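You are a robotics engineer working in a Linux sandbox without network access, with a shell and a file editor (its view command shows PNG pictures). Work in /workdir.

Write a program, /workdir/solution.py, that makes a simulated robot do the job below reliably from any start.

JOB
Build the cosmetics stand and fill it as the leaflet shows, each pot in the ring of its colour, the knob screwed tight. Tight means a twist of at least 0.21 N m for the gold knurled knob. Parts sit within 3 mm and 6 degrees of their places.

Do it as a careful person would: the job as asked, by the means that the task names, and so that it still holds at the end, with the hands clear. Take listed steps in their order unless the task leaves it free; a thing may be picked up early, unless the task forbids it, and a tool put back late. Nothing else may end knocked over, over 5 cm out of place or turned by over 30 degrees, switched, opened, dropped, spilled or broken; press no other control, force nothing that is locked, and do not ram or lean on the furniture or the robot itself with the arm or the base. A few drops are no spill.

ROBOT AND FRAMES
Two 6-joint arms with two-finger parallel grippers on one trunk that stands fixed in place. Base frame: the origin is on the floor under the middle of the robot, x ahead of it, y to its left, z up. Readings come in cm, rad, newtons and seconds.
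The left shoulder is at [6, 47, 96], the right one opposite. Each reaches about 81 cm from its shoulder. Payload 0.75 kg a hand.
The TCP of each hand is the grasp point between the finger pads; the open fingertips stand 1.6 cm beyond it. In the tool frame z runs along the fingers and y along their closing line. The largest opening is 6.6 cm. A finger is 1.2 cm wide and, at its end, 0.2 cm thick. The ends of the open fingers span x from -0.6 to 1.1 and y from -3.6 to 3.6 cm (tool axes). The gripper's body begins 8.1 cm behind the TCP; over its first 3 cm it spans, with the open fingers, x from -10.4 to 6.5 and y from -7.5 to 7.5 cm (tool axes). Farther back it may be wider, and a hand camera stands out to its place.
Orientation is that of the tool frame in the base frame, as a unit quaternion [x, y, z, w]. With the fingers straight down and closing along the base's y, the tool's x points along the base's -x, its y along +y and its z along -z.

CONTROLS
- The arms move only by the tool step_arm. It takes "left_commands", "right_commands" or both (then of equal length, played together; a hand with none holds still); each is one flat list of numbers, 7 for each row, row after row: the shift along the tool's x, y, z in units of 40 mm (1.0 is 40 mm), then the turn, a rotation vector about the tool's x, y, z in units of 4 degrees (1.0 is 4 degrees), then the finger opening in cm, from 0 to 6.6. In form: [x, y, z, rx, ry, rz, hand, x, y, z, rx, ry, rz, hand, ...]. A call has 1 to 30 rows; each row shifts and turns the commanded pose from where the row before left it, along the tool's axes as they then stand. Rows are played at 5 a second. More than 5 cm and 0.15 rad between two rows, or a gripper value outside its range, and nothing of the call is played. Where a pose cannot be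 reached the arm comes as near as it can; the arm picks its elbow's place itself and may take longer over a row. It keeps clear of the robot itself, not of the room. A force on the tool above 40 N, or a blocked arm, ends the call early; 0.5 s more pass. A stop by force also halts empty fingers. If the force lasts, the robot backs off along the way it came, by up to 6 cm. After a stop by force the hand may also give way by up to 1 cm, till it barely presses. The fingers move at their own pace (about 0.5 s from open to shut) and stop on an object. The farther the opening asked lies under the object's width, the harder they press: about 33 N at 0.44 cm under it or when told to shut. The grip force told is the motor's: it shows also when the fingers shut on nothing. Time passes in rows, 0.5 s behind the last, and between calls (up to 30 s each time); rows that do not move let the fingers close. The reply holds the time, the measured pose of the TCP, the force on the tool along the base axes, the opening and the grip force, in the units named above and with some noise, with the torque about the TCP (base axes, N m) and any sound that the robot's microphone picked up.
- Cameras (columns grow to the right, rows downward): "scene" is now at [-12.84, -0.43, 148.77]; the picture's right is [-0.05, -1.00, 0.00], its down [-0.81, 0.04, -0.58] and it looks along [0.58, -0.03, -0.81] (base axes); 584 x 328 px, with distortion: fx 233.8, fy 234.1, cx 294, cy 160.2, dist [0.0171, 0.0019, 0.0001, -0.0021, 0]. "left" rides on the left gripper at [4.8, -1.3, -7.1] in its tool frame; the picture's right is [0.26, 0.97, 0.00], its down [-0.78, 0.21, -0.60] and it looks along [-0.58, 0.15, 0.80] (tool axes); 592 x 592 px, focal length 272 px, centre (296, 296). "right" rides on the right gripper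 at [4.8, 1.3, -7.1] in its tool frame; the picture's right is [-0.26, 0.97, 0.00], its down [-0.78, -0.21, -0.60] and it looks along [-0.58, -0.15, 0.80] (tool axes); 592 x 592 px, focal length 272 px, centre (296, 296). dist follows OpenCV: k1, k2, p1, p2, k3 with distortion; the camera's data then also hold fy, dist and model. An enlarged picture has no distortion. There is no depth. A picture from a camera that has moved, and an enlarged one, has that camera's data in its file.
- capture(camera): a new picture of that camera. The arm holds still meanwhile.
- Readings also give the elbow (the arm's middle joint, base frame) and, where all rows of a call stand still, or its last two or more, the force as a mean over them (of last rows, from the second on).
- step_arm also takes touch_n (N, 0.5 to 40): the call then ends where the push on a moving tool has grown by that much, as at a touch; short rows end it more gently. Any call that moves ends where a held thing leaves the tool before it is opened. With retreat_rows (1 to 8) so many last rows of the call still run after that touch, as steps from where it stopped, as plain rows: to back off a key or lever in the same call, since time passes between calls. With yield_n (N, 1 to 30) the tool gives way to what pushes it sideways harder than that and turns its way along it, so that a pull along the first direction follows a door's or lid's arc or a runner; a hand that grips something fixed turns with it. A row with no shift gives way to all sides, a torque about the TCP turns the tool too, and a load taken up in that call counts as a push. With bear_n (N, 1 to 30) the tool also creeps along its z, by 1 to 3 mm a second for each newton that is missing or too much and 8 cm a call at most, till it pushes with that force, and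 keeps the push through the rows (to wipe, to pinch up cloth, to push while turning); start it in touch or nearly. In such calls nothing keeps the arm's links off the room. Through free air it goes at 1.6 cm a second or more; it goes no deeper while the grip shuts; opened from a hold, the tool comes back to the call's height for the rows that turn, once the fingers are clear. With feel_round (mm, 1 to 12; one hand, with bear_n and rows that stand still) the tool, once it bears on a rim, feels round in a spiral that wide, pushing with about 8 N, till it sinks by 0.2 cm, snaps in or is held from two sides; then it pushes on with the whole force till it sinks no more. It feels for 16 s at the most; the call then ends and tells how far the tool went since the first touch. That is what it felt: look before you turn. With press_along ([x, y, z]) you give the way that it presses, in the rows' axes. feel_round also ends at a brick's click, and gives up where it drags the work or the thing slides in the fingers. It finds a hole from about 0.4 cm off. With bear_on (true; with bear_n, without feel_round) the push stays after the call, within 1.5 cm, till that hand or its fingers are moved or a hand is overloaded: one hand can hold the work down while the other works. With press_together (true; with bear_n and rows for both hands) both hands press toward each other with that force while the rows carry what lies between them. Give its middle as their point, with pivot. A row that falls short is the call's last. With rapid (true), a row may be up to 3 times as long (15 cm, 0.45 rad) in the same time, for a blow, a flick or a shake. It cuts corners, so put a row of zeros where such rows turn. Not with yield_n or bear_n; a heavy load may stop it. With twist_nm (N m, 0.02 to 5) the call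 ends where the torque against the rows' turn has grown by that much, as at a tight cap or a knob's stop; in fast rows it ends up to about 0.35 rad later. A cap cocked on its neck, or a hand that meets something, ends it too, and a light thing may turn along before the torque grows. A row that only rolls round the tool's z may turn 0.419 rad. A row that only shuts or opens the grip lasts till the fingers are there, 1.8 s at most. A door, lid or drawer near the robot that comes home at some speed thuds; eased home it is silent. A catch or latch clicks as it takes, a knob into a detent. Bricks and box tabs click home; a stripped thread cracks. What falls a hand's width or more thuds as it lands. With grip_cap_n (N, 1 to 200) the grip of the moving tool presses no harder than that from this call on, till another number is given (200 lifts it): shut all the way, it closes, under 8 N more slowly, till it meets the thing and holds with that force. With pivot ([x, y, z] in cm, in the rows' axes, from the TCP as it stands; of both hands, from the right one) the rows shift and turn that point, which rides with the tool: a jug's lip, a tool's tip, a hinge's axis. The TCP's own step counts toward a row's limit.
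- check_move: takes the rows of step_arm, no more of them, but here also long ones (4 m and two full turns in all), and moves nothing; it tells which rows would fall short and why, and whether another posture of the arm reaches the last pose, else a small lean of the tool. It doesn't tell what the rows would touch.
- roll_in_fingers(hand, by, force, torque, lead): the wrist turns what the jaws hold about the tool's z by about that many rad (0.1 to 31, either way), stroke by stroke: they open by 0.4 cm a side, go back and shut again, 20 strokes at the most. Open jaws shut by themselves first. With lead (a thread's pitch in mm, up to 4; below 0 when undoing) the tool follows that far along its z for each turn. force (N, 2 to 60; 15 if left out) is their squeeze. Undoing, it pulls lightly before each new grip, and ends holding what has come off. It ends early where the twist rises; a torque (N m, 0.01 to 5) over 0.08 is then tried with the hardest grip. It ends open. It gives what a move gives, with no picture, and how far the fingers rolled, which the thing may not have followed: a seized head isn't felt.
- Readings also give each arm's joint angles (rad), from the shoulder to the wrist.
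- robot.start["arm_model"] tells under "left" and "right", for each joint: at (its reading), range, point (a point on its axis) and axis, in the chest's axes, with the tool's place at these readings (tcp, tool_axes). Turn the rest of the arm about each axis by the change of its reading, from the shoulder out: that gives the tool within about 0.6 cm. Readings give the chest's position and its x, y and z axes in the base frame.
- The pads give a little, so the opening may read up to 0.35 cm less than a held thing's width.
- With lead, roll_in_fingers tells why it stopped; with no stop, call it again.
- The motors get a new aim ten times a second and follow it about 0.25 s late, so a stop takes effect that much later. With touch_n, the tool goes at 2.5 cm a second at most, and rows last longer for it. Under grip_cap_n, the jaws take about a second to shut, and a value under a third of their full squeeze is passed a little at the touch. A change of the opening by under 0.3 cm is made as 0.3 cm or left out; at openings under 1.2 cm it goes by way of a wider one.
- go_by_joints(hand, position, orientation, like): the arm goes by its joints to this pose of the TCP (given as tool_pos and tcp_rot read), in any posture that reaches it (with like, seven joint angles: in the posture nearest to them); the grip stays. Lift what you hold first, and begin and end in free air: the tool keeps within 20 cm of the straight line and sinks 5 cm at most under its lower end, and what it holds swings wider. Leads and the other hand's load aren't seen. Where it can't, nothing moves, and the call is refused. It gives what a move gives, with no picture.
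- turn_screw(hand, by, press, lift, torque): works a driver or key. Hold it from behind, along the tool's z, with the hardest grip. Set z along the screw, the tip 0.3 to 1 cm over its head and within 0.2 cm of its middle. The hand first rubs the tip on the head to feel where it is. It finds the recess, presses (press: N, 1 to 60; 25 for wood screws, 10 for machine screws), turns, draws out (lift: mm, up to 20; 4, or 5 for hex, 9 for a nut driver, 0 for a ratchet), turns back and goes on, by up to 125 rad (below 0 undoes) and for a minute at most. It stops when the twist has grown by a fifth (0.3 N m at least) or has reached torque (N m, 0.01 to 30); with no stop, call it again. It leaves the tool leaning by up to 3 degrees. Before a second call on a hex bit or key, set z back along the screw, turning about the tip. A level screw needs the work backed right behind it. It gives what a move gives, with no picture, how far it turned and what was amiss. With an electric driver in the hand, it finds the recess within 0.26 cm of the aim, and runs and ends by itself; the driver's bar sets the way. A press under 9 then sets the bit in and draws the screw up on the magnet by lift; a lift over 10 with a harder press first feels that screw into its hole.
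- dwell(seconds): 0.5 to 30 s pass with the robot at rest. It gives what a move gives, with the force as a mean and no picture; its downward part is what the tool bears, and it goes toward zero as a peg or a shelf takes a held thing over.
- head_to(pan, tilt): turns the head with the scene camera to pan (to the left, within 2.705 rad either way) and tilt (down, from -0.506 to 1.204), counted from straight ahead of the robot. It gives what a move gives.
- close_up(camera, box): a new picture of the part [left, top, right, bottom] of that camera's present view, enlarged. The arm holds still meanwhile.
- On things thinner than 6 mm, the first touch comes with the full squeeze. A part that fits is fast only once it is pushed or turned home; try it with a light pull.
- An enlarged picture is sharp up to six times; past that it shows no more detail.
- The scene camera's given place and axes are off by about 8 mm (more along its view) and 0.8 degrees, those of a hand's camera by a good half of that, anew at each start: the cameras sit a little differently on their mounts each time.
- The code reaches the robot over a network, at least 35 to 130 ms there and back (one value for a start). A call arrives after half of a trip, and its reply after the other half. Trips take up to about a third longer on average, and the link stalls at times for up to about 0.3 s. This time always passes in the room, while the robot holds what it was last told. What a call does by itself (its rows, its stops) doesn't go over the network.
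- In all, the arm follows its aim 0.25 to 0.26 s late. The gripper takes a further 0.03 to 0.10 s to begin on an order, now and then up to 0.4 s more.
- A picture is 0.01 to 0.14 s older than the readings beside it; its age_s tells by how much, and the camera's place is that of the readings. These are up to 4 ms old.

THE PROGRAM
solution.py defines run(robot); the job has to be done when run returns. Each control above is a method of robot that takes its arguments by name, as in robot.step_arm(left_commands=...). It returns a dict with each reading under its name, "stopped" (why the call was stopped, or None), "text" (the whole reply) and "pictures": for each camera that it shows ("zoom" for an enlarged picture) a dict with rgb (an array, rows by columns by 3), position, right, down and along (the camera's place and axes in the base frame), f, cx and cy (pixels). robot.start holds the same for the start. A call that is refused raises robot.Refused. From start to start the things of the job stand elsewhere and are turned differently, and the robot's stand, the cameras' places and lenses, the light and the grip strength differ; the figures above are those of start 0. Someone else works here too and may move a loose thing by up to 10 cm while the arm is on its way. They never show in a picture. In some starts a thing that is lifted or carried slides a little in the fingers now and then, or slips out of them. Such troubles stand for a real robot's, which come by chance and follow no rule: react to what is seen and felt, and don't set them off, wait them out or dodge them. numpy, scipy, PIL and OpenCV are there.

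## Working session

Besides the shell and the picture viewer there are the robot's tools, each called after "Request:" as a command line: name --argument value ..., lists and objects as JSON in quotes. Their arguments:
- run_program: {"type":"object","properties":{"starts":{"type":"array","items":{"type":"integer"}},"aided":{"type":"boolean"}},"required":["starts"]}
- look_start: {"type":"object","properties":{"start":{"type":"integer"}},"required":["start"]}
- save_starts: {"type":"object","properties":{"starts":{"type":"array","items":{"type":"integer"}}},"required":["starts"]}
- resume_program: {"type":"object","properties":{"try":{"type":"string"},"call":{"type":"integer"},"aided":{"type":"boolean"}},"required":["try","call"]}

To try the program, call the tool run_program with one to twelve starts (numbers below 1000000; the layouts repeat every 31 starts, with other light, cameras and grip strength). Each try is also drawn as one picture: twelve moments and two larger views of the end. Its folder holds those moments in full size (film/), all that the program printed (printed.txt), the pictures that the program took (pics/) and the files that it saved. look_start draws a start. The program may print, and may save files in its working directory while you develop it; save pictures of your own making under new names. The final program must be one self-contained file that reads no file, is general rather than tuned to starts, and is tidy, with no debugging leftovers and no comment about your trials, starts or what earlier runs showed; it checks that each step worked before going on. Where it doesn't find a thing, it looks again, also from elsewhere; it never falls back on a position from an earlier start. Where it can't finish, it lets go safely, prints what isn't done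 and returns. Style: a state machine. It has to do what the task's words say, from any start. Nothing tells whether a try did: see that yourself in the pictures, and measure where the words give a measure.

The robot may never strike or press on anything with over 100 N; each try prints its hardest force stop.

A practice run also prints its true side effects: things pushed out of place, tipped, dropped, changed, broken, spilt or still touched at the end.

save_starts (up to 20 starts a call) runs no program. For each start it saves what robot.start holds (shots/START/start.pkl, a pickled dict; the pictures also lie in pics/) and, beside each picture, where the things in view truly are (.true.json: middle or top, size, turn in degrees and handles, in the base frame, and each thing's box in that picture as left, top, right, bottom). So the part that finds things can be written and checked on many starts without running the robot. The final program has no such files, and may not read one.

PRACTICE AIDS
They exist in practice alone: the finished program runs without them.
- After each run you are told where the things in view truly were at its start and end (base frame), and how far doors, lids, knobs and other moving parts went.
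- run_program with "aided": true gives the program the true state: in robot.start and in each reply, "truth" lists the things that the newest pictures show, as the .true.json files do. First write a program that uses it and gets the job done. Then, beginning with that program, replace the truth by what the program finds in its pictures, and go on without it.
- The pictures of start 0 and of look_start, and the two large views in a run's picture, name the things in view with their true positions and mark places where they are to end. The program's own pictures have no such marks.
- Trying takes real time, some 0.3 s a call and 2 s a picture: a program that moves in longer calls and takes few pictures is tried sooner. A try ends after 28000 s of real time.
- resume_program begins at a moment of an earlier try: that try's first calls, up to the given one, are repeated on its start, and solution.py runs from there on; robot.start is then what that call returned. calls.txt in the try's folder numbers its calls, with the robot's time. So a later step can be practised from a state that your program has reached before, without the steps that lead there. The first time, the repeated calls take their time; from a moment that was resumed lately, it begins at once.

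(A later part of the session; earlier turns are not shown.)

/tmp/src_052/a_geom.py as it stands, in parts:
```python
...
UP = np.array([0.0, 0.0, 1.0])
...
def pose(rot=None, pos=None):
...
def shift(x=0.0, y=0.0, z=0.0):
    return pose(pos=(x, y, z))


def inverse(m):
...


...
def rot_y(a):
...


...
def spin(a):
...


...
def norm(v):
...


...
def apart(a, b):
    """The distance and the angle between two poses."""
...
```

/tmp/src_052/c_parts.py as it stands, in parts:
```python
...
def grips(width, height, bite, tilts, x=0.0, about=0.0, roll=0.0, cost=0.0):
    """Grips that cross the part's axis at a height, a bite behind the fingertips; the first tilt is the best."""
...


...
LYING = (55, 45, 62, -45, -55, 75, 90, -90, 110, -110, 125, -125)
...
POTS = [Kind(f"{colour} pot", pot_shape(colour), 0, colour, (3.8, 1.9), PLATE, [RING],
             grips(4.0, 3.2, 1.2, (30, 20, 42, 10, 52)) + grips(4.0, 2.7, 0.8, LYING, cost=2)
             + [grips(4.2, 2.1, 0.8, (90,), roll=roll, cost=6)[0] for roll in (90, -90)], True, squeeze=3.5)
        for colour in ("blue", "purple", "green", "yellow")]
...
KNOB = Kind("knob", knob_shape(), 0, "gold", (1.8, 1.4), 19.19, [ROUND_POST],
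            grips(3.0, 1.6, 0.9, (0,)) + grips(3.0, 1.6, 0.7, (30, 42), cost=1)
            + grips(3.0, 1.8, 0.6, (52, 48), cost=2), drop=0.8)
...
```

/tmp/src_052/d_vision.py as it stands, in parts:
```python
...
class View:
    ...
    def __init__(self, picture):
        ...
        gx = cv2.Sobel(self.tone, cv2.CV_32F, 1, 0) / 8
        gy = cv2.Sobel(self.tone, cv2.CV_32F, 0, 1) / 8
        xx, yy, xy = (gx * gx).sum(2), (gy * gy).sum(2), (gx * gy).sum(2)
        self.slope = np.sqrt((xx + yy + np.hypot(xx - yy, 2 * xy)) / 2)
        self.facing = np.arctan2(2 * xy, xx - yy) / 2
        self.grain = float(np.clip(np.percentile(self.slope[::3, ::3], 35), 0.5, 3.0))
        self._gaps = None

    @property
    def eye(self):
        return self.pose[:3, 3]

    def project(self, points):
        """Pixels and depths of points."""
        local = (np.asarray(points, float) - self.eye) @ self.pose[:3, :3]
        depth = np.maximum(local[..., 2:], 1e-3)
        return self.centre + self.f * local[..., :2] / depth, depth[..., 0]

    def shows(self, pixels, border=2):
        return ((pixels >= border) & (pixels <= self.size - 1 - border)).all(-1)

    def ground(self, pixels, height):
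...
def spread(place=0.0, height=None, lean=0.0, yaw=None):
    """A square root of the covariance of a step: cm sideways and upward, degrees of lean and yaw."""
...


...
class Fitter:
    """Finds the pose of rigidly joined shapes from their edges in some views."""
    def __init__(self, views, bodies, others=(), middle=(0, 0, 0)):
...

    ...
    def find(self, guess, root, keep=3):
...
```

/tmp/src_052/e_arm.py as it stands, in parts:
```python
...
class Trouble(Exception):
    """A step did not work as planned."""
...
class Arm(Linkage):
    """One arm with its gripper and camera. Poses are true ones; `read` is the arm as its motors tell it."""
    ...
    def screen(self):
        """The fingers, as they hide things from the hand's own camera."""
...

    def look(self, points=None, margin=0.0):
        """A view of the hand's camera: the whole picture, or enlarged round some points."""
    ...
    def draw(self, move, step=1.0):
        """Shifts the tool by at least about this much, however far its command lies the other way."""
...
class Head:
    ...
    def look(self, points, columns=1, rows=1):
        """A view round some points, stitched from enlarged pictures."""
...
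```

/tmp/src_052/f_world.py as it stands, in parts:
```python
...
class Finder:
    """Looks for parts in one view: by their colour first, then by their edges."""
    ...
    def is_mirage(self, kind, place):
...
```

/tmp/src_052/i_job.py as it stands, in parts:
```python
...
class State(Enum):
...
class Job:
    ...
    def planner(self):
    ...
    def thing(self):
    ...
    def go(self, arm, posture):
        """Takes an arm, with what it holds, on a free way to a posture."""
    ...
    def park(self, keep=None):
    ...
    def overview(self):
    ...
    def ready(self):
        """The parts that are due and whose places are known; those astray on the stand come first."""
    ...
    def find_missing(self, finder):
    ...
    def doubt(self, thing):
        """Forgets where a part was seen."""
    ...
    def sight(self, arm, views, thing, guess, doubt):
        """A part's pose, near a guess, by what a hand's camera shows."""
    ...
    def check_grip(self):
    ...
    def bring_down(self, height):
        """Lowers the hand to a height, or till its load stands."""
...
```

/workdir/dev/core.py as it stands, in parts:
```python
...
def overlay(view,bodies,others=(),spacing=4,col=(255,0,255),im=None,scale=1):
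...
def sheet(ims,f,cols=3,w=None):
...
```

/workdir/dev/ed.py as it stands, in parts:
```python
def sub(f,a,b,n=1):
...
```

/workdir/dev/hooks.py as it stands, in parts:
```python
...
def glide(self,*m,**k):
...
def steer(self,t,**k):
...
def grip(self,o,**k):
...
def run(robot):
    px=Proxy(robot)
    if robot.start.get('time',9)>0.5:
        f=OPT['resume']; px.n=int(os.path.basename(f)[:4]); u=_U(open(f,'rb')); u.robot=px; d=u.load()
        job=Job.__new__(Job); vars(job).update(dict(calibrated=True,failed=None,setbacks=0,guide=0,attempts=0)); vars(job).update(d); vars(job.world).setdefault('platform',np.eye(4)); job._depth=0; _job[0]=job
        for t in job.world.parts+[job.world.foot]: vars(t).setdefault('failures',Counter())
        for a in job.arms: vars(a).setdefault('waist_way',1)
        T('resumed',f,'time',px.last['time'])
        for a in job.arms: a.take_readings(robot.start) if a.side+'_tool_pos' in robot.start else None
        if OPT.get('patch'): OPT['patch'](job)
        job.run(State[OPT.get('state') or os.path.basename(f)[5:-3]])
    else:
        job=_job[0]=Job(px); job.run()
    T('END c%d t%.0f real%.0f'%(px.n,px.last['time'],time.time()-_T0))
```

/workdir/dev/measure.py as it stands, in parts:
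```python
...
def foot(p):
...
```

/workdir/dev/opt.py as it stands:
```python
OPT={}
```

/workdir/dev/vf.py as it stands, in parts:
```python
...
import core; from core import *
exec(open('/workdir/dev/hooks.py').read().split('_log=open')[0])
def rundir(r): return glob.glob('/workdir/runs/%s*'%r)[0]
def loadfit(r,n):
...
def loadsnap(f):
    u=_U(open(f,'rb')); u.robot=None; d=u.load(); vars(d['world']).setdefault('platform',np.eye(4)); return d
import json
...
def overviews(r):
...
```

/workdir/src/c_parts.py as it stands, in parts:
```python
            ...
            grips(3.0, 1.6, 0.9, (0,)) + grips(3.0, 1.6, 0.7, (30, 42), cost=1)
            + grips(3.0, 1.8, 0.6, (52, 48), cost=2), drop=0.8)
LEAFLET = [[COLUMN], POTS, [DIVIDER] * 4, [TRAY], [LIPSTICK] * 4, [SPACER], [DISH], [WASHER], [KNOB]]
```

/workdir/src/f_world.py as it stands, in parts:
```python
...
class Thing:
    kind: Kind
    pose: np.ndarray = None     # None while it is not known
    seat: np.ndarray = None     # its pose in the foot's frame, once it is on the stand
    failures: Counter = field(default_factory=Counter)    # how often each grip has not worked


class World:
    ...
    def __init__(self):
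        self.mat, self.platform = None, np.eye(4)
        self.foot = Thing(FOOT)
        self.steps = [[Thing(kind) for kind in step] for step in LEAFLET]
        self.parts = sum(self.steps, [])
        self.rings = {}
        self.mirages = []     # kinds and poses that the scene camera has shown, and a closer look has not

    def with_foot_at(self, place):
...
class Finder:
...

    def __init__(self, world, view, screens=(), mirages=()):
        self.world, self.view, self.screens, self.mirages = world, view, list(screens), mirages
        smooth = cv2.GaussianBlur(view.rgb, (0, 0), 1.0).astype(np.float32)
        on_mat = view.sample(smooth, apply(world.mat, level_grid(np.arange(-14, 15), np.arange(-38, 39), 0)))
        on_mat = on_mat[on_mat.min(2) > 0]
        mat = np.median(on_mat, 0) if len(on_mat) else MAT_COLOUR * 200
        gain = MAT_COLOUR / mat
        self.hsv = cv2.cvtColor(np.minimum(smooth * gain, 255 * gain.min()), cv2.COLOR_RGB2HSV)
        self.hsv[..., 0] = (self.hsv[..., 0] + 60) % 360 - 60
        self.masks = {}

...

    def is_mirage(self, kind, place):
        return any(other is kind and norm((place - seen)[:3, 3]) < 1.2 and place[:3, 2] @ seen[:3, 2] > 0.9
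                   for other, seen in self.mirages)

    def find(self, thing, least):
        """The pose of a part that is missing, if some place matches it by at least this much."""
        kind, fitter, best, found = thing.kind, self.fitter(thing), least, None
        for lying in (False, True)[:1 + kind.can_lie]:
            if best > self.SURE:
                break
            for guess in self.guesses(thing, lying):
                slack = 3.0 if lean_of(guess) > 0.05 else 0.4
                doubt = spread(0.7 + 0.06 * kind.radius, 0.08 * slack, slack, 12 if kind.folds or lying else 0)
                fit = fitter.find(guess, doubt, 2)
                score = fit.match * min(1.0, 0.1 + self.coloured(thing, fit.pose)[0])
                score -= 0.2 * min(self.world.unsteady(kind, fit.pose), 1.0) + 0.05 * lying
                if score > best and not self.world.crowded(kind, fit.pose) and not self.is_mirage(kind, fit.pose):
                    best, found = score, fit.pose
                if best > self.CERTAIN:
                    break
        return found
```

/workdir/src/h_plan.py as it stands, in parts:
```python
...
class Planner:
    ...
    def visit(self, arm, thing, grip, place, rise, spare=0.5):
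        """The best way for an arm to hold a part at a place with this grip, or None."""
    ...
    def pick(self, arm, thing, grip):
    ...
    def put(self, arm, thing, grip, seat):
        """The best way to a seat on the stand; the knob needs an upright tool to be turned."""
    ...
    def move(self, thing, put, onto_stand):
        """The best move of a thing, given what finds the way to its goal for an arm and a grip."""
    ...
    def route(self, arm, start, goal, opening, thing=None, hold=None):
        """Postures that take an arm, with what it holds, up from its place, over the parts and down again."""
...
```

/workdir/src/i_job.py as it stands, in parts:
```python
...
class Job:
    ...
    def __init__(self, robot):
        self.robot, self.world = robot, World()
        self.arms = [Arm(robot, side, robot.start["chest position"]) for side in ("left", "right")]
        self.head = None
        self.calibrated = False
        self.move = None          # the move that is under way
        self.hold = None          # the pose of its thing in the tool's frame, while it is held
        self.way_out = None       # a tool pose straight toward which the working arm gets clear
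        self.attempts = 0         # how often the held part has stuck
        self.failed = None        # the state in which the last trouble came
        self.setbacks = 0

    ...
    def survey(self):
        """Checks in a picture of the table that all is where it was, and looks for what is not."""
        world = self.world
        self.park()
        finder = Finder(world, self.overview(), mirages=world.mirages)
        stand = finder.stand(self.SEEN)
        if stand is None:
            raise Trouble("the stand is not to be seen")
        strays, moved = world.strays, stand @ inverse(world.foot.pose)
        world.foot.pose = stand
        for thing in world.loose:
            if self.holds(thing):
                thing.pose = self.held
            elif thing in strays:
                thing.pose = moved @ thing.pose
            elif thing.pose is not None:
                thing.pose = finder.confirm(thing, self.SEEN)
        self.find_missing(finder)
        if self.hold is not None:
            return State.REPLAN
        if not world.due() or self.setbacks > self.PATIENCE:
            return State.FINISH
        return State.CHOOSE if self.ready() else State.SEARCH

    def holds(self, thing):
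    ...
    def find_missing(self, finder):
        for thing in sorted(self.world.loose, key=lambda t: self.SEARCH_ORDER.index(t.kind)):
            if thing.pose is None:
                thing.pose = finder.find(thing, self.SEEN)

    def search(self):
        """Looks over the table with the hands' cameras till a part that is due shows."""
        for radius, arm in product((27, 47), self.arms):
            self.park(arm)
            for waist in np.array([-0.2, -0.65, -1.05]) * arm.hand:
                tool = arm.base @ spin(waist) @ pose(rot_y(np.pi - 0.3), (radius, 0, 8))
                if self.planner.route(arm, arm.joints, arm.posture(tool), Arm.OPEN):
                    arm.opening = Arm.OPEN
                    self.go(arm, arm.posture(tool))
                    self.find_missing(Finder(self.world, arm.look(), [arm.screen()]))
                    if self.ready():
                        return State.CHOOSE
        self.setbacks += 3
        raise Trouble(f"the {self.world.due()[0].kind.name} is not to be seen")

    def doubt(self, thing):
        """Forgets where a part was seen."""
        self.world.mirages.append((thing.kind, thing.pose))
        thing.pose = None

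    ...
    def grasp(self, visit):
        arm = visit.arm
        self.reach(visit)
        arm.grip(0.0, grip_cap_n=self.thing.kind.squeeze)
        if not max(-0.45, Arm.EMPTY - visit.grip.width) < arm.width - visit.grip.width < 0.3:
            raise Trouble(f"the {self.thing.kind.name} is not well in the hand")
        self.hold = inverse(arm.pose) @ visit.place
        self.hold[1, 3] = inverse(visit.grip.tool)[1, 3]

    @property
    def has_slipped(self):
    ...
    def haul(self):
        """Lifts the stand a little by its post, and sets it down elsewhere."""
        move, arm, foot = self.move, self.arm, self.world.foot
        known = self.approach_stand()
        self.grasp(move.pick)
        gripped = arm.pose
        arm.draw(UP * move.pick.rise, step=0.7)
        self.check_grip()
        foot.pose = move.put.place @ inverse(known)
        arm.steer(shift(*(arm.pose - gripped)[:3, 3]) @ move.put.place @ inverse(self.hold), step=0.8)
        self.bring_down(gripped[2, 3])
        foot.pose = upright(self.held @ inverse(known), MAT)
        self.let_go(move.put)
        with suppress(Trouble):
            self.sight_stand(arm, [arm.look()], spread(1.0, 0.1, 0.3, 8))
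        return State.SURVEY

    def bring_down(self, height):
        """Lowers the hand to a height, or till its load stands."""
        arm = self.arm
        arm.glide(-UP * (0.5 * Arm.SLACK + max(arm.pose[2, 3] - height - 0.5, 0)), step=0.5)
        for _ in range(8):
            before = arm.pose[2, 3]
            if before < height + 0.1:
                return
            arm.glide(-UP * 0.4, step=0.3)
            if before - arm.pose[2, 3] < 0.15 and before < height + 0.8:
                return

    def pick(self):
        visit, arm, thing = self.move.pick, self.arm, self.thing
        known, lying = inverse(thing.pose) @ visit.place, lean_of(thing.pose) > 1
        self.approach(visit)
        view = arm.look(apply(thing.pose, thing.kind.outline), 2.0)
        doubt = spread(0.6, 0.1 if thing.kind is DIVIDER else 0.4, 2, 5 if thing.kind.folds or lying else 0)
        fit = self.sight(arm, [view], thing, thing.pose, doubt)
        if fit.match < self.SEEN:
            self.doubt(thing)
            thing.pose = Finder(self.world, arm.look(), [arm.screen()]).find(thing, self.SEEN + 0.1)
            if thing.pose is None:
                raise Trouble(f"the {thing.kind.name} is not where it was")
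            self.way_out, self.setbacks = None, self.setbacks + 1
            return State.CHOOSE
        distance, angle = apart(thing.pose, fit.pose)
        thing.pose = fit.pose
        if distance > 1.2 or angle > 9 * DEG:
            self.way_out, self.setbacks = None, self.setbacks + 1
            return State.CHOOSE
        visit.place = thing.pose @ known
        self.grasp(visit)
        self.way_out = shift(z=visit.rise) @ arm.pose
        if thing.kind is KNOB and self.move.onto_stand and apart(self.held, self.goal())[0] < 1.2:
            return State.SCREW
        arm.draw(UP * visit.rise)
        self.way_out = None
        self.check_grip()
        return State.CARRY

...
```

View /workdir/v/a.png

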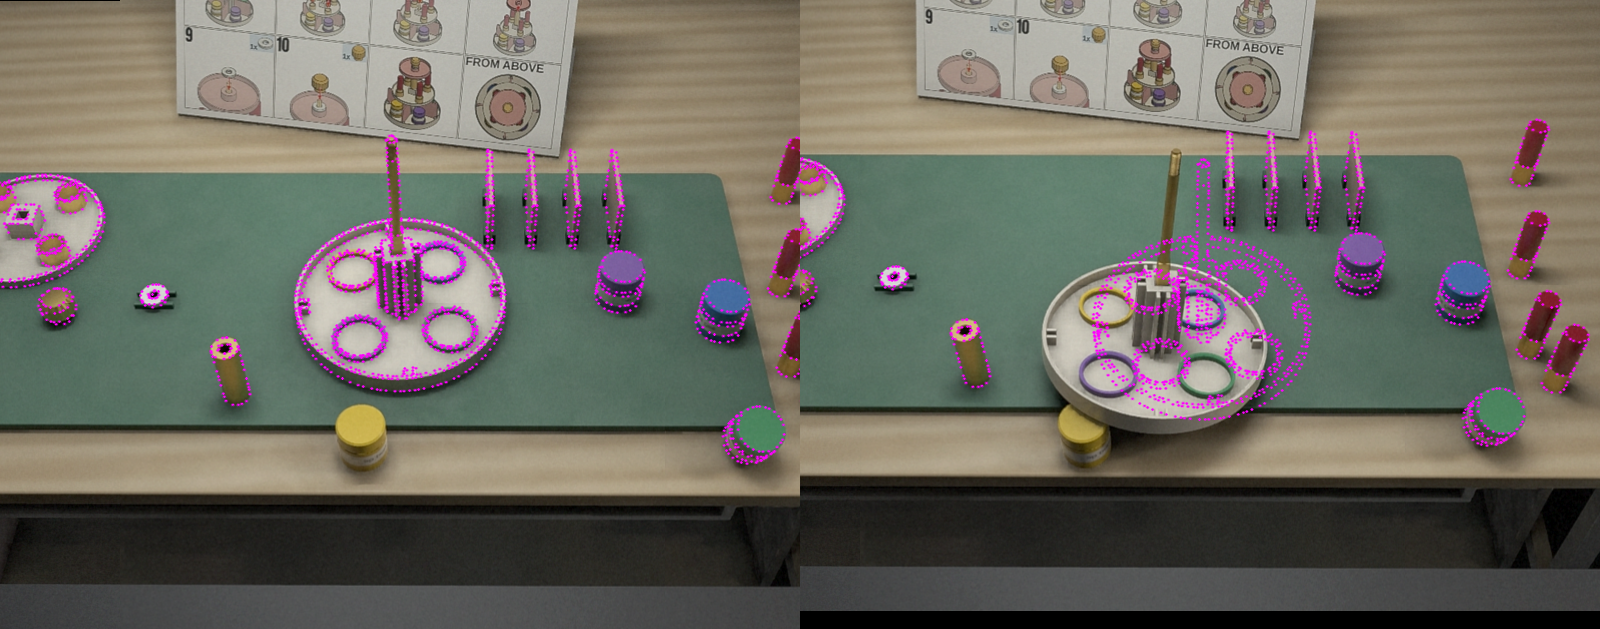

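```bash
cd /workdir/dev; cat > q51.py <<'E'
import vf,sys,os,glob,re
from core import *
for r in sorted(glob.glob('/workdir/runs/05[2]_*')+glob.glob('/workdir/runs/049_*')):
    out=[]; last=None
    for f in sorted(glob.glob(r+'/snap/*_CHOOSE.pk')):
        try: j=vf.loadsnap(f)
        except Exception as e: continue
        m=[t.kind.name for t in j['world'].loose if t.pose is None]
        if m!=last and (m or last): out.append((os.path.basename(f)[:4],m))
        last=m
    t=open(r+'/trace.txt').read(); n=[]
    for seg in re.split(r'\n(?=[A-Z])',t):
        if seg.startswith('HAUL'):
            z=[float(m[1]) for m in re.findall(r'(glide) c\d+ \[[^\]]*\] got \[[^,]*,[^,]*, ([^\]]*)\]',seg.split('grip 0.0')[-1].split('   grip')[0])]
            n.append(len(re.findall(r'-0\.4\] got',seg.split('grip 0.0')[-1])))
    print(r[-11:],out,n)
E
python3 q51.py; cat sim.py
```

```text
049_start44 [] [2]
049_start48 [] [6, 0, 6, 3, 1, 0]
049_start49 [] [2, 3, 2, 1, 3]
049_start50 [] [0, 0, 1, 0, 2, 0, 1]
049_start57 [] [6, 5, 2, 2]
049_start60 [] [2, 3, 0, 1]
049_start63 [] [5, 1, 0, 2]
049_start72 [] [5, 3, 4, 4, 1, 1, 0, 2]
049_start73 [] [5, 2, 1, 2]
049_start76 [] [6, 1, 2]
52_start103 [] [4, 4, 0, 1, 4, 2, 1, 2]
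052_start51 [('0173', ['yellow pot'])] [4, 8]
052_start52 [] [5, 1, 2]
052_start53 [] [4, 5, 6, 0]
052_start55 [] [5, 5, 5, 0, 2, 0, 1]
052_start56 [] [2]
052_start58 [] [5, 4, 3, 3]
052_start59 [] [6, 3, 2, 1, 2]
052_start66 [] [5, 5, 3, 1, 2]
052_start74 [] [0, 0, 6, 4, 1]
052_start75 [] [2, 3, 0, 3]
052_start80 [] [2, 5, 3, 2, 1]
"""offline planner test on the true layouts"""
from surv0 import *
import os
DB=pickle.load(open('/workdir/dev/db.pk','rb')); DB[10]['knob']=shift(-9.5,17.5,0); DB[13]['column']=shift(14.3,2.6,0)
def world_of(s,rng):
    flip=s//100*np.pi/2; s%=100
    T=truth(s); W=World()
    def named(n): 
        out=[]
        for t in T:
            if (t['name'].endswith(n) or n=='tray' and n in t['name']) and all(norm(np.subtract(t['centre'],o['centre']))>.5 for o in out): out.append(t)
        return out
    dv=sorted(named('divider'),key=lambda t:-t['centre'][1]); a=(dv[0]['yaw']*DEG+np.pi/2)%np.pi-np.pi/2
    a=bearing(np.subtract(dv[0]['centre'],dv[-1]['centre']))-np.pi/2
    W.mat=pose(rot_z(a),np.r_[dv[0]['centre'][:2],75]-rot_z(a)@RACKS[0])
    f=named('foot')[0]; W.foot.pose=pose(rot_z(f['yaw']*DEG),(*f['centre'][:2],75))
    W.rings=dict(zip([p.colour for p in POTS],rng.permutation(4)))
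    for kind in dict.fromkeys(t.kind for t in W.parts):
        ths=[t for t in W.parts if t.kind is kind]; tr=named(kind.name)
        for k,th in enumerate(ths):
            if kind is DIVIDER: th.pose=W.holders(kind)[k]; continue
            if k<len(tr):
                t=tr[k]; c=np.array(t['centre'])
                if t['tilt']>60: rot=rot_z(t['yaw']*DEG+flip)@rot_y(t['tilt']*DEG)
                elif t['tilt']>2: rot=rot_of(np.cross(UP,W.off_mat(c)[1])*t['tilt']*DEG)@rot_z(t['yaw']*DEG)
                else: rot=rot_z(t['yaw']*DEG)
                th.pose=pose(rot,c-rot[:,2]*kind.height/2)
            elif kind is WASHER: th.pose=W.holders(kind)[0]
            elif kind.name in DB.get(s,{}):
                l=DB[s][kind.name]; th.pose=W.mat@(l if lean_of(l)>.06 else upright(l,0 if l[2,3]>-.5 else -1))
            else:
                at={DISH:(-11,35,0),KNOB:(-13,10,0),TRAY:(12,33,0),COLUMN:(-12,-11,0),SPACER:(2,-12,0)}.get(kind,(0,-35,0))
                th.pose=W.mat@shift(*at)
                while W.crowded(kind,th.pose) and False: th.pose=shift(y=1)@th.pose
    return W
class FakeArm(Arm):
    joints=None
def arms_of(s):
    rd=load(f'/workdir/shots/{s%100}/start.pkl'); R=type('R',(),dict(start=rd)); A=[FakeArm(R,side,rd['chest position']) for side in('left','right')]
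    for a in A: a.joints=a.park
    return A
def describe(m):
    g=m.pick.grip; t=round(180-lean_of(g.tool)/DEG)
    if m.thing.kind is FOOT:
        return '%s%s%d(%.0f,%.0f %+.0f)'%('PUSH' if g in PUSHES else 'HAUL',m.pick.arm.side[0],t,*m.put.place[:2,3],wrap(yaw_of(m.put.place)-yaw_of(m.pick.place))/DEG)
    return '%s%s:%s%d/%.1f'%('' if m.onto_stand else 'ASIDE-',m.thing.kind.name[:3],m.pick.arm.side[0],t,m.cost)
def go(W,A,arm,tool,opening):
    r=Planner(W,A).route(arm,arm.joints,arm.posture(tool),opening)
    if not r: raise Trouble('no way')
def sim(s,W=None):
    rng=np.random.default_rng(s); seed=s//1000; W=W or world_of(s%1000,rng); A=arms_of(s%1000); out=[]; t0=time.time(); tr=0
    if seed:
        for a in A: a.base=nudged(a.base,rng.normal(size=6)*[.6,.6,.3,.003,.003,.003],a.base[:3,3])
        d=shift(*rng.normal(size=2)*1.0); W.mat=d@W.mat
        for t in W.parts+[W.foot]: t.pose=d@t.pose
    meddle=set(rng.integers(0,20,2)) if seed else ()
    while W.due() and len(out)<45:
        ready=[t for t in W.due() if t.pose is not None]
        if not ready: out.append('UNKNOWN '+W.due()[0].kind.name); break
        if len(out) in meddle:
            th=ready[rng.integers(len(ready))]
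            for _ in range(30 if th.kind not in (DIVIDER,WASHER) else 0):
                p=shift(*rot_z(rng.uniform(0,7))[:2,0]*rng.uniform(3,10))@th.pose; old=th.pose; th.pose=None
                ok=norm((p-W.foot.pose)[:2,3])>FOOT.radius+th.kind.radius+1 and np.linalg.norm((W.clutter()-p[:3,3])[:,:2],axis=1).min()>th.kind.radius+1 and W.off_mat(p[:3,3])[0]<-th.kind.radius and W.off_mat(old[:3,3])[0]<0 and lean_of(p)<.1
                th.pose=p if ok else old
                if ok: break
        t=time.time(); m=Planner(W,A).next_move(ready); t=time.time()-t
        if not m:
            import vf; vf._P(open('/tmp/stuck_%d.pk'%s,'wb')).dump(dict(world=W,bases=[a.base for a in A]))
        if not m: out.append('STUCK '+str([(t.kind.name,t.pose[:3,3].round(0).tolist(),round(lean_of(t.pose)/DEG)) for t in ready])); break
        out.append(describe(m)+('[%.0fs]'%t if t>4 else '')); arm=m.pick.arm; th=m.thing; t=time.time()
        try:
            if th is W.foot: W.foot.pose=shift(*rng.normal(size=2)*.4*(seed>0))@m.put.place@inverse(m.pick.place)@W.foot.pose@spin(rng.normal()*.06*(seed>0))
            else:
                th.pose=shift(z=-th.kind.drop*m.onto_stand)@m.put.place
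                if m.onto_stand: th.seat=min(W.seats(th.kind),key=lambda x:apart(W.foot.pose@x,m.put.place)[0])
            arm.joints=arm.posture(shift(*m.put.back)@m.put.tool); go(W,A,arm,arm.tool(arm.park),m.put.opening)
        except Trouble as e:
            out.append('TROUBLE '+str(e)); break
        tr+=time.time()-t
    print(s,'%.0fs'%(time.time()-t0),len(out),' '.join(out if os.environ.get('V') else [o for o in out if o[:5] in('STUCK','TROUB','UNKNO')]),flush=True)
    return W
if __name__=='__main__':
    for s in sys.argv[1:]: sim(int(s))
```

```bash
cd /workdir/dev; cat ed.py; cat > e1.py <<'E'
from ed import *
sub('f_world','''    failures: Counter = field(default_factory=Counter)    # how often each grip has not worked
''','''    failures: Counter = field(default_factory=Counter)    # how often each grip has not worked
    mirages: list = field(default_factory=list)           # where the scene camera has shown it, and a closer look not
''')
sub('f_world','''        self.mirages = []     # kinds and poses that the scene camera has shown, and a closer look has not
''','')
sub('f_world','''    @property
    def strays(self):''','''    @property
    def missing(self):
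        return [t for t in self.loose if t.pose is None]

    @property
    def strays(self):''')
sub('f_world','''    def __init__(self, world, view, screens=(), mirages=()):
        self.world, self.view, self.screens, self.mirages = world, view, list(screens), mirages
''','''    def __init__(self, world, view, screens=(), wary=False):
        self.world, self.view, self.screens, self.wary = world, view, list(screens), wary
''')
sub('f_world','''    def is_mirage(self, kind, place):
        return any(other is kind and norm((place - seen)[:3, 3]) < 1.2 and place[:3, 2] @ seen[:3, 2] > 0.9
                   for other, seen in self.mirages)
''','''    def is_mirage(self, thing, place):
        return self.wary and any(norm((place - seen)[:3, 3]) < 1.2 and place[:3, 2] @ seen[:3, 2] > 0.9
                                 for seen in thing.mirages)
''')
sub('f_world','self.is_mirage(kind, fit.pose)','self.is_mirage(thing, fit.pose)')
sub('i_job','Finder(world, self.overview(), mirages=world.mirages)','Finder(world, self.overview(), wary=True)')
sub('i_job','''        self.world.mirages.append((thing.kind, thing.pose))
''','''        thing.mirages.append(thing.pose)
''')
sub('i_job','''        self.failed = None        # the state''','''        self.unfound = set()      # the parts that the last search did not turn up
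        self.failed = None        # the state''')
sub('i_job','''        return State.CHOOSE if self.ready() else State.SEARCH
''','''        return State.CHOOSE if self.ready() and self.unfound.issuperset(world.missing) else State.SEARCH
''')
sub('i_job','''        for thing in sorted(self.world.loose, key=lambda t: self.SEARCH_ORDER.index(t.kind)):
            if thing.pose is None:
                thing.pose = finder.find(thing, self.SEEN)
''','''        for thing in sorted(self.world.missing, key=lambda t: self.SEARCH_ORDER.index(t.kind)):
            thing.pose = finder.find(thing, self.SEEN)
''')
sub('i_job','''        """Looks over the table with the hands' cameras till a part that is due shows."""
        for radius, arm in product((27, 47), self.arms):
            self.park(arm)
            for waist in np.array([-0.2, -0.65, -1.05]) * arm.hand:
                tool = arm.base @ spin(waist) @ pose(rot_y(np.pi - 0.3), (radius, 0, 8))
                if self.planner.route(arm, arm.joints, arm.posture(tool), Arm.OPEN):
                    arm.opening = Arm.OPEN
                    self.go(arm, arm.posture(tool))
                    self.find_missing(Finder(self.world, arm.look(), [arm.screen()]))
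                    if self.ready():
                        return State.CHOOSE
        self.setbacks += 3
''','''        """Looks over the table with the hands' cameras for the parts that are missing."""
        for radius, arm, waist in product((27, 47), self.arms, (-0.2, -0.65, -1.05)):
            posture = arm.posture(arm.base @ spin(waist * arm.hand) @ pose(rot_y(np.pi - 0.3), (radius, 0, 8)))
            if self.world.missing and self.planner.route(arm, arm.joints, posture, Arm.OPEN):
                self.park(arm)
                arm.opening = Arm.OPEN
                self.go(arm, posture)
                self.find_missing(Finder(self.world, arm.look(), [arm.screen()]))
        self.unfound = set(self.world.missing)
        if self.ready():
            return State.CHOOSE
        self.setbacks += 3
''')
sub('i_job','''        self.hold = inverse(arm.pose) @ visit.place
        self.hold[1, 3] = inverse(visit.grip.tool)[1, 3]
''','''        self.hold = inverse(arm.pose) @ visit.place
        self.hold[1, 3] = inverse(visit.grip.tool)[1, 3]
        self.thing.mirages.clear()
''')
sub('i_job','''        self.check_grip()
        foot.pose = move.put.place @ inverse(known)
        arm.steer(shift(*(arm.pose - gripped)[:3, 3]) @ move.put.place @ inverse(self.hold), step=0.8)
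        self.bring_down(gripped[2, 3])
''','''        self.check_grip()
        lifted, foot.pose = arm.pose, move.put.place @ inverse(known)
        arm.steer(shift(*(lifted - gripped)[:3, 3]) @ move.put.place @ inverse(self.hold), step=0.8)
        if not self.bring_down(gripped[2, 3]):
            arm.draw(UP * max((lifted - arm.pose)[2, 3], 1.0), step=0.7)
            foot.pose = move.pick.place @ inverse(known)
            arm.steer(lifted, step=0.8)
            raise Trouble("the stand does not come down in its new place")
''')
sub('i_job','''        """Lowers the hand to a height, or till its load stands."""''','''        """Lowers the hand to a height, or till its load stands just short of it; tells whether it gets so far."""''')
sub('i_job','''            if before < height + 0.1:
                return
            arm.glide(-UP * 0.4, step=0.3)
            if before - arm.pose[2, 3] < 0.15 and before < height + 0.8:
                return
''','''            if before < height + 0.1:
                break
            arm.glide(-UP * 0.4, step=0.3)
            if before - arm.pose[2, 3] < 0.15 and before < height + 0.8:
                break
        return arm.pose[2, 3] < height + 0.8
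''')
sub('i_job','''        fit = self.sight(arm, [view], thing, thing.pose, doubt)
        if fit.match < self.SEEN:
            self.doubt(thing)
''','''        fit = self.sight(arm, [view], thing, thing.pose, doubt)
        if fit.match < Finder.CERTAIN and thing.kind in (*POTS, KNOB):
            upset = self.sight(arm, [view], thing, thing.pose @ pose(rot_y(np.pi), UP * thing.kind.height), doubt)
            fit = upset if upset.match > fit.match + 0.1 else fit
        if fit.match < self.SEEN:
            self.doubt(thing)
''')
sub('c_parts','''            + grips(3.0, 1.8, 0.6, (52, 48), cost=2), drop=0.8)''','''            + grips(3.0, 1.8, 0.6, (52, 48), cost=2) + grips(3.0, 1.6, 0.6, LYING, cost=3), True, drop=0.8)''')
E
python3 e1.py; cd ..; ./build.sh dev/hooks.py; cat dev/core.py | head -30; grep -n "mirages" dev/*.py | cut -c1-120; grep -n "class Fit\b" -A12 src/d_vision.py; sed -n '/^class Fitter/,$p' src/d_vision.py
```

```text
def sub(f,a,b,n=1):
    f=f if f.startswith('/') else '/workdir/src/'+f.replace('.py','')+'.py'
    s=open(f).read(); assert a in s,(f,a); open(f,'w').write(s.replace(a,b) if n==0 else s.replace(a,b,n))
def between(f,a,b,new):
    f=f if f.startswith('/') else '/workdir/src/'+f.replace('.py','')+'.py'
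    s=open(f).read(); i=s.index(a); j=s.index(b,i) if b else len(s); open(f,'w').write(s[:i]+new+s[j:])
2825 solution.py
import glob as _g
for _f in sorted(_g.glob('/workdir/src/*.py')):
    exec(compile(open(_f).read().replace('                if score > best and not','                self.log.append((kind.name, lying, round(score, 2), round(fit.match, 2), fit.pose))\n                if score > best and not'),_f,'exec'),globals())
import pickle
Finder.log=[]
def load(f): return pickle.load(open(f,'rb'))
def overlay(view,bodies,others=(),spacing=4,col=(255,0,255),im=None,scale=1):
    if im is None:
        im=(255*(view.rgb/255.)**0.8).astype(np.uint8)
        if scale!=1: im=cv2.resize(im,None,fx=scale,fy=scale,interpolation=cv2.INTER_CUBIC)
    p,t=visible_edges(view,bodies,others,spacing)
    if len(p):
        for u in view.project(p)[0]:
            u=(u+0.5)*scale-0.5
            cv2.circle(im,(int(u[0]*16),int(u[1]*16)),12,col,-1,cv2.LINE_AA,4)
    return im
def sheet(ims,f,cols=3,w=None):
    if w: ims=[cv2.resize(i,(w,int(i.shape[0]*w/i.shape[1])),interpolation=cv2.INTER_AREA) for i in ims]
    H=max(i.shape[0] for i in ims); W=max(i.shape[1] for i in ims)
    M=np.zeros(((len(ims)+cols-1)//cols*H,min(cols,len(ims))*W,3),np.uint8)
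    for k,i in enumerate(ims): M[k//cols*H:k//cols*H+i.shape[0],k%cols*W:k%cols*W+i.shape[1]]=i
    cv2.imwrite(f,M[...,::-1])
def label(im,t):
    cv2.putText(im,t,(4,16),0,0.55,(0,0,0),3); cv2.putText(im,t,(4,16),0,0.55,(255,255,0),1); return im
def view_of(rgb,f,centre,P):
    return View(dict(rgb=rgb,f=f,cx=centre[0]+.5,cy=centre[1]+.5,right=P[:3,0],down=P[:3,1],along=P[:3,2],position=P[:3,3]))
np.set_printoptions(suppress=True,linewidth=170)
dev/e1.py:4:    mirages: list = field(default_factory=list)           # where the scene camera has shown it, and a close
dev/e1.py:6:sub('f_world','''        self.mirages = []     # kinds and poses that the scene camera has shown, and a clos
dev/e1.py:15:sub('f_world','''    def __init__(self, world, view, screens=(), mirages=()):
dev/e1.py:16:        self.world, self.view, self.screens, self.mirages = world, view, list(screens), mirages
dev/e1.py:22:                   for other, seen in self.mirages)
dev/e1.py:25:                                 for seen in thing.mirages)
dev/e1.py:28:sub('i_job','Finder(world, self.overview(), mirages=world.mirages)','Finder(world, self.overview(), wary=Tr
dev/e1.py:29:sub('i_job','''        self.world.mirages.append((thing.kind, thing.pose))
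dev/e1.py:30:''','''        thing.mirages.append(thing.pose)
dev/e1.py:72:        self.thing.mirages.clear()
dev/simfrom.py:3:d=vf.loadsnap(glob.glob(vf.rundir(sys.argv[1])+'/snap/'+sys.argv[2]+'*')[0]); W=d['world']; vars(W).set
151:class Fit:
152-    pose: np.ndarray
153-    match: float          # share of the visible edges that the pictures show
154-    count: int            # number of edge points that could be seen
155-    doubt: np.ndarray     # standard error of the step at the body's middle
156-
157-
158-def best_of(fits):
159-    return max(fits, key=lambda fit: fit.match)
160-
161-
162-class Fitter:
163-    """Finds the pose of rigidly joined shapes from their edges in some views."""
class Fitter:
    """Finds the pose of rigidly joined shapes from their edges in some views."""

    def __init__(self, views, bodies, others=(), middle=(0, 0, 0)):
        self.views, self.bodies, self.others, self.middle = views, bodies, list(others), middle
        self.rng = np.random.default_rng(0)

    def edges(self, view, place, spacing):
        return visible_edges(view, [(s, place @ m) for s, m in self.bodies], self.others, spacing)

    def search(self, guess, root, keep):
        """The best few poses near a guess, by annealed sampling."""
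        about = apply(guess, self.middle)
        tables = []
        for view in self.views:
            points, tangents = self.edges(view, guess, 5)
            pick = self.rng.permutation(len(points))[:260 // len(self.views)]
            if len(pick) > 5:
                pixels, normals, motion = image_motion(view, points[pick], tangents[pick], about)
                bins = np.round(np.arctan2(normals[:, 1], normals[:, 0]) / np.pi * View.BINS).astype(int)
                tables.append((view, pixels, (motion @ root).astype(np.float32), bins % View.BINS))
        if not tables:
            return [guess]
        size = root.shape[1]
        cloud = self.rng.normal(size=(2500, size)).astype(np.float32)
        stiff = sum(np.einsum("nij,nik->jk", m, m) / len(m) for _, _, m, _ in tables) / len(tables)
        blur = np.sqrt(np.trace(stiff)) / 4
        for _ in range(9):
            blur = max(blur, 1.2)
            score = -0.004 * (cloud ** 2).sum(1)
            for view, pixels, motion, bins in tables:
                at = np.rint(pixels[..., None] + motion @ cloud.T).astype(int)
                gap = view.gaps()[bins[:, None], at[:, 1].clip(0, view.size[1] - 1),
                                  at[:, 0].clip(0, view.size[0] - 1)]
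                score += (1 / (1 + (gap / blur) ** 2)).mean(0) / len(tables)
            cloud = cloud[np.argsort(-score)[:70]]
            if blur <= 1.2:
                break
            scatter = np.linalg.cholesky(np.linalg.inv(stiff / (1.3 * blur) ** 2 + 4 * np.eye(size)))
            noise = self.rng.normal(size=(1050, size)) @ scatter.T
            cloud = np.r_[cloud, np.tile(cloud, (15, 1)) + noise].astype(np.float32)
            blur *= 0.62
        best = []
        for c in cloud:
            if len(best) < keep and all((c - b) @ stiff @ (c - b) > 9 for b in best):
                best.append(c)
        return [nudged(guess, root @ b, about) for b in best]

    def refine(self, place, guess, root, widths=(5.0, 3.0, 1.8, 1.0)):
        """Robust least squares on the edge offsets, with the guess and its spread as a prior."""
        about = apply(guess, self.middle)
        z = np.linalg.lstsq(root, step_between(guess, place, about), rcond=None)[0]
        match, count, system = 0.0, 0, np.eye(len(z))
        for width in widths:
            place = nudged(guess, root @ z, about)
            reach, rows, offsets, weights = int(2 * width + 2), [], [], []
            for view in self.views:
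                points, tangents = self.edges(view, place, 5)
                if len(points):
                    pixels, normals, motion = image_motion(view, points, tangents, apply(place, self.middle))
                    o, w = view.crossings(pixels, normals, reach)
                    rows.append((motion * normals[..., None]).sum(1) @ root)
                    offsets.append(o)
                    weights.append(w)
            if not rows:
                break
            rows, offsets, weights = np.concatenate(rows), np.concatenate(offsets), np.concatenate(weights)
            index, change = np.arange(len(rows)), np.zeros(len(z))
            for _ in range(5):
                miss = offsets - (rows @ change)[:, None]
                pull = weights / (1 + (miss / width) ** 2) ** 2
                best = pull.argmax(1)
                w = pull[index, best] / (2.5 * width) ** 2
                system = rows.T @ (rows * w[:, None]) + np.eye(len(z))
                change = np.linalg.solve(system, rows.T @ (w * offsets[index, best]) - z)
            z = z + change
            miss = offsets - (rows @ change)[:, None]
            match, count = float((np.sqrt(weights) * np.exp(-(miss / 1.5) ** 4)).max(1).mean()), len(rows)
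        doubt = np.sqrt(np.diag(root @ np.linalg.solve(system, root.T)))
        return Fit(nudged(guess, root @ z, about), match, count, doubt)

    def find(self, guess, root, keep=3):
        return best_of(self.refine(p, guess, root) for p in self.search(guess, root, keep))
```

```bash
cd /workdir/dev; cat >> vf.py <<'E'
E
python3 - <<'E'
from ed import *
sub('/workdir/dev/vf.py',"vars(d['world']).setdefault('platform',np.eye(4)); return d","vars(d['world']).setdefault('platform',np.eye(4)); [vars(t).setdefault('mirages',[]) for t in d['world'].parts+[d['world'].foot]]; return d")
sub('/workdir/dev/hooks.py',"vars(t).setdefault('failures',Counter())","vars(t).setdefault('failures',Counter()); vars(t).setdefault('mirages',[])")
sub('/workdir/dev/hooks.py',"setbacks=0,guide=0","setbacks=0,unfound=set(),guide=0")
E
cat > q52.py <<'E'
import vf,sys,os,glob
from core import *
r='052_start74'; j=vf.loadsnap(vf.rundir(r)+'/snap/0993_SEARCH.pk'); W=j['world']; knob=W.parts[-1]
ov=[o for o in vf.overviews(r) if int(os.path.basename(o[0]).split('_')[0])>985]
ims=[]
for o in ov[:2]:
    v=vf.overview(o,j['head'].correction); Finder.log.clear(); t=time.time() if 0 else 0
    p=Finder(W,v).find(knob,.45); print(None if p is None else (p[:3,3].round(1),p[:3,2].round(2)),[(l[1:4]) for l in Finder.log])
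    if p is not None:
        im=overlay(v,[(KNOB.shape,p)],[],4,scale=4); c=(v.project(p[:3,3])[0]*4).astype(int); ims.append(im[c[1]-296:c[1]+296,c[0]-296:c[0]+296])
        P=p
d=vf.loadfit(r,283); v=d['views'][0]
f=Fitter([v],[(KNOB.shape,np.eye(4))],[d['screen']],KNOB.middle).find(P,spread(.6,.4,2,5)); print(f.match,f.pose[:3,3],f.pose[:3,2],apart(P,f.pose))
ims.append(overlay(v,[(KNOB.shape,f.pose)],[],7))
f2=Fitter([v],[(KNOB.shape,np.eye(4))],[d['screen']],KNOB.middle).find(P@pose(rot_y(np.pi),UP*2.6),spread(.6,.4,2,5)); print('flipped',f2.match)
sheet(ims,'/workdir/v/a.png',3)
E
python3 q52.py
```

```text
(array([61.8,  3.5, 75. ]), array([0., 0., 1.])) [(False, np.float64(0.66), 0.68), (False, 0.68, 0.88), (False, 0.86, 0.86)]
(array([28.3,  8.2, 74. ]), array([0., 0., 1.])) [(False, np.float64(0.77), 0.92)]
0.0 [28.26658847  8.23333478 73.99999177] [0.00001829 0.00002011 1.        ] (3.1776437161565096e-14, 0.0)
flipped 0.0
```

View /workdir/v/a.png

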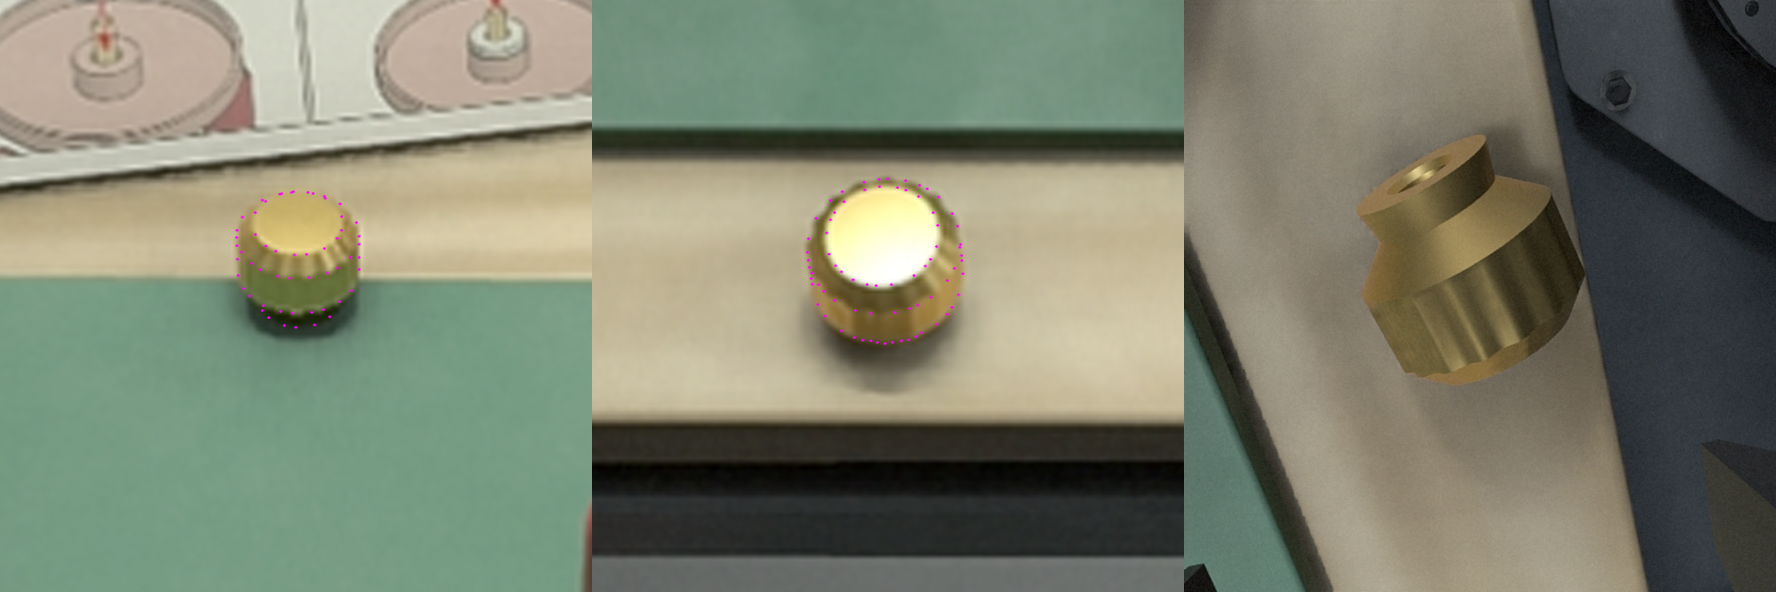

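```bash
cd /workdir/dev; sed -i 's/for o in ov\[:2\]:/for o in ov[2:4]:/' q52.py; python3 q52.py
```

```text
(array([27.5, -1.1, 75.5]), array([-0.17,  0.98, -0.01])) [(False, np.float64(0.42), 0.59), (False, np.float64(0.42), 0.59), (True, 0.74, 0.79), (True, np.float64(0.43), 0.59), (True, np.float64(0.45), 0.53), (True, np.float64(0.29), 0.54), (True, 0.74, 0.79), (True, np.float64(0.29), 0.54), (True, np.float64(0.39), 0.49), (True, np.float64(0.25), 0.57), (True, np.float64(0.52), 0.6), (True, np.float64(0.44), 0.58), (True, np.float64(0.35), 0.5), (True, np.float64(0.29), 0.51), (True, np.float64(0.29), 0.52), (True, np.float64(0.33), 0.59), (True, np.float64(0.39), 0.52), (True, np.float64(0.36), 0.52), (True, np.float64(0.33), 0.47), (True, np.float64(0.37), 0.52)]
(array([27.5, -1.1, 75.5]), array([-0.17,  0.98, -0.01])) [(False, np.float64(0.41), 0.57), (False, np.float64(0.41), 0.57), (True, np.float64(0.76), 0.82)]
0.7252583763957033 [27.66172176 -1.02054911 75.46017852] [-0.20746668  0.97823648 -0.00331105] (0.1556959119178347, 0.0361613437889905)
flipped 0.36896685761648035
```

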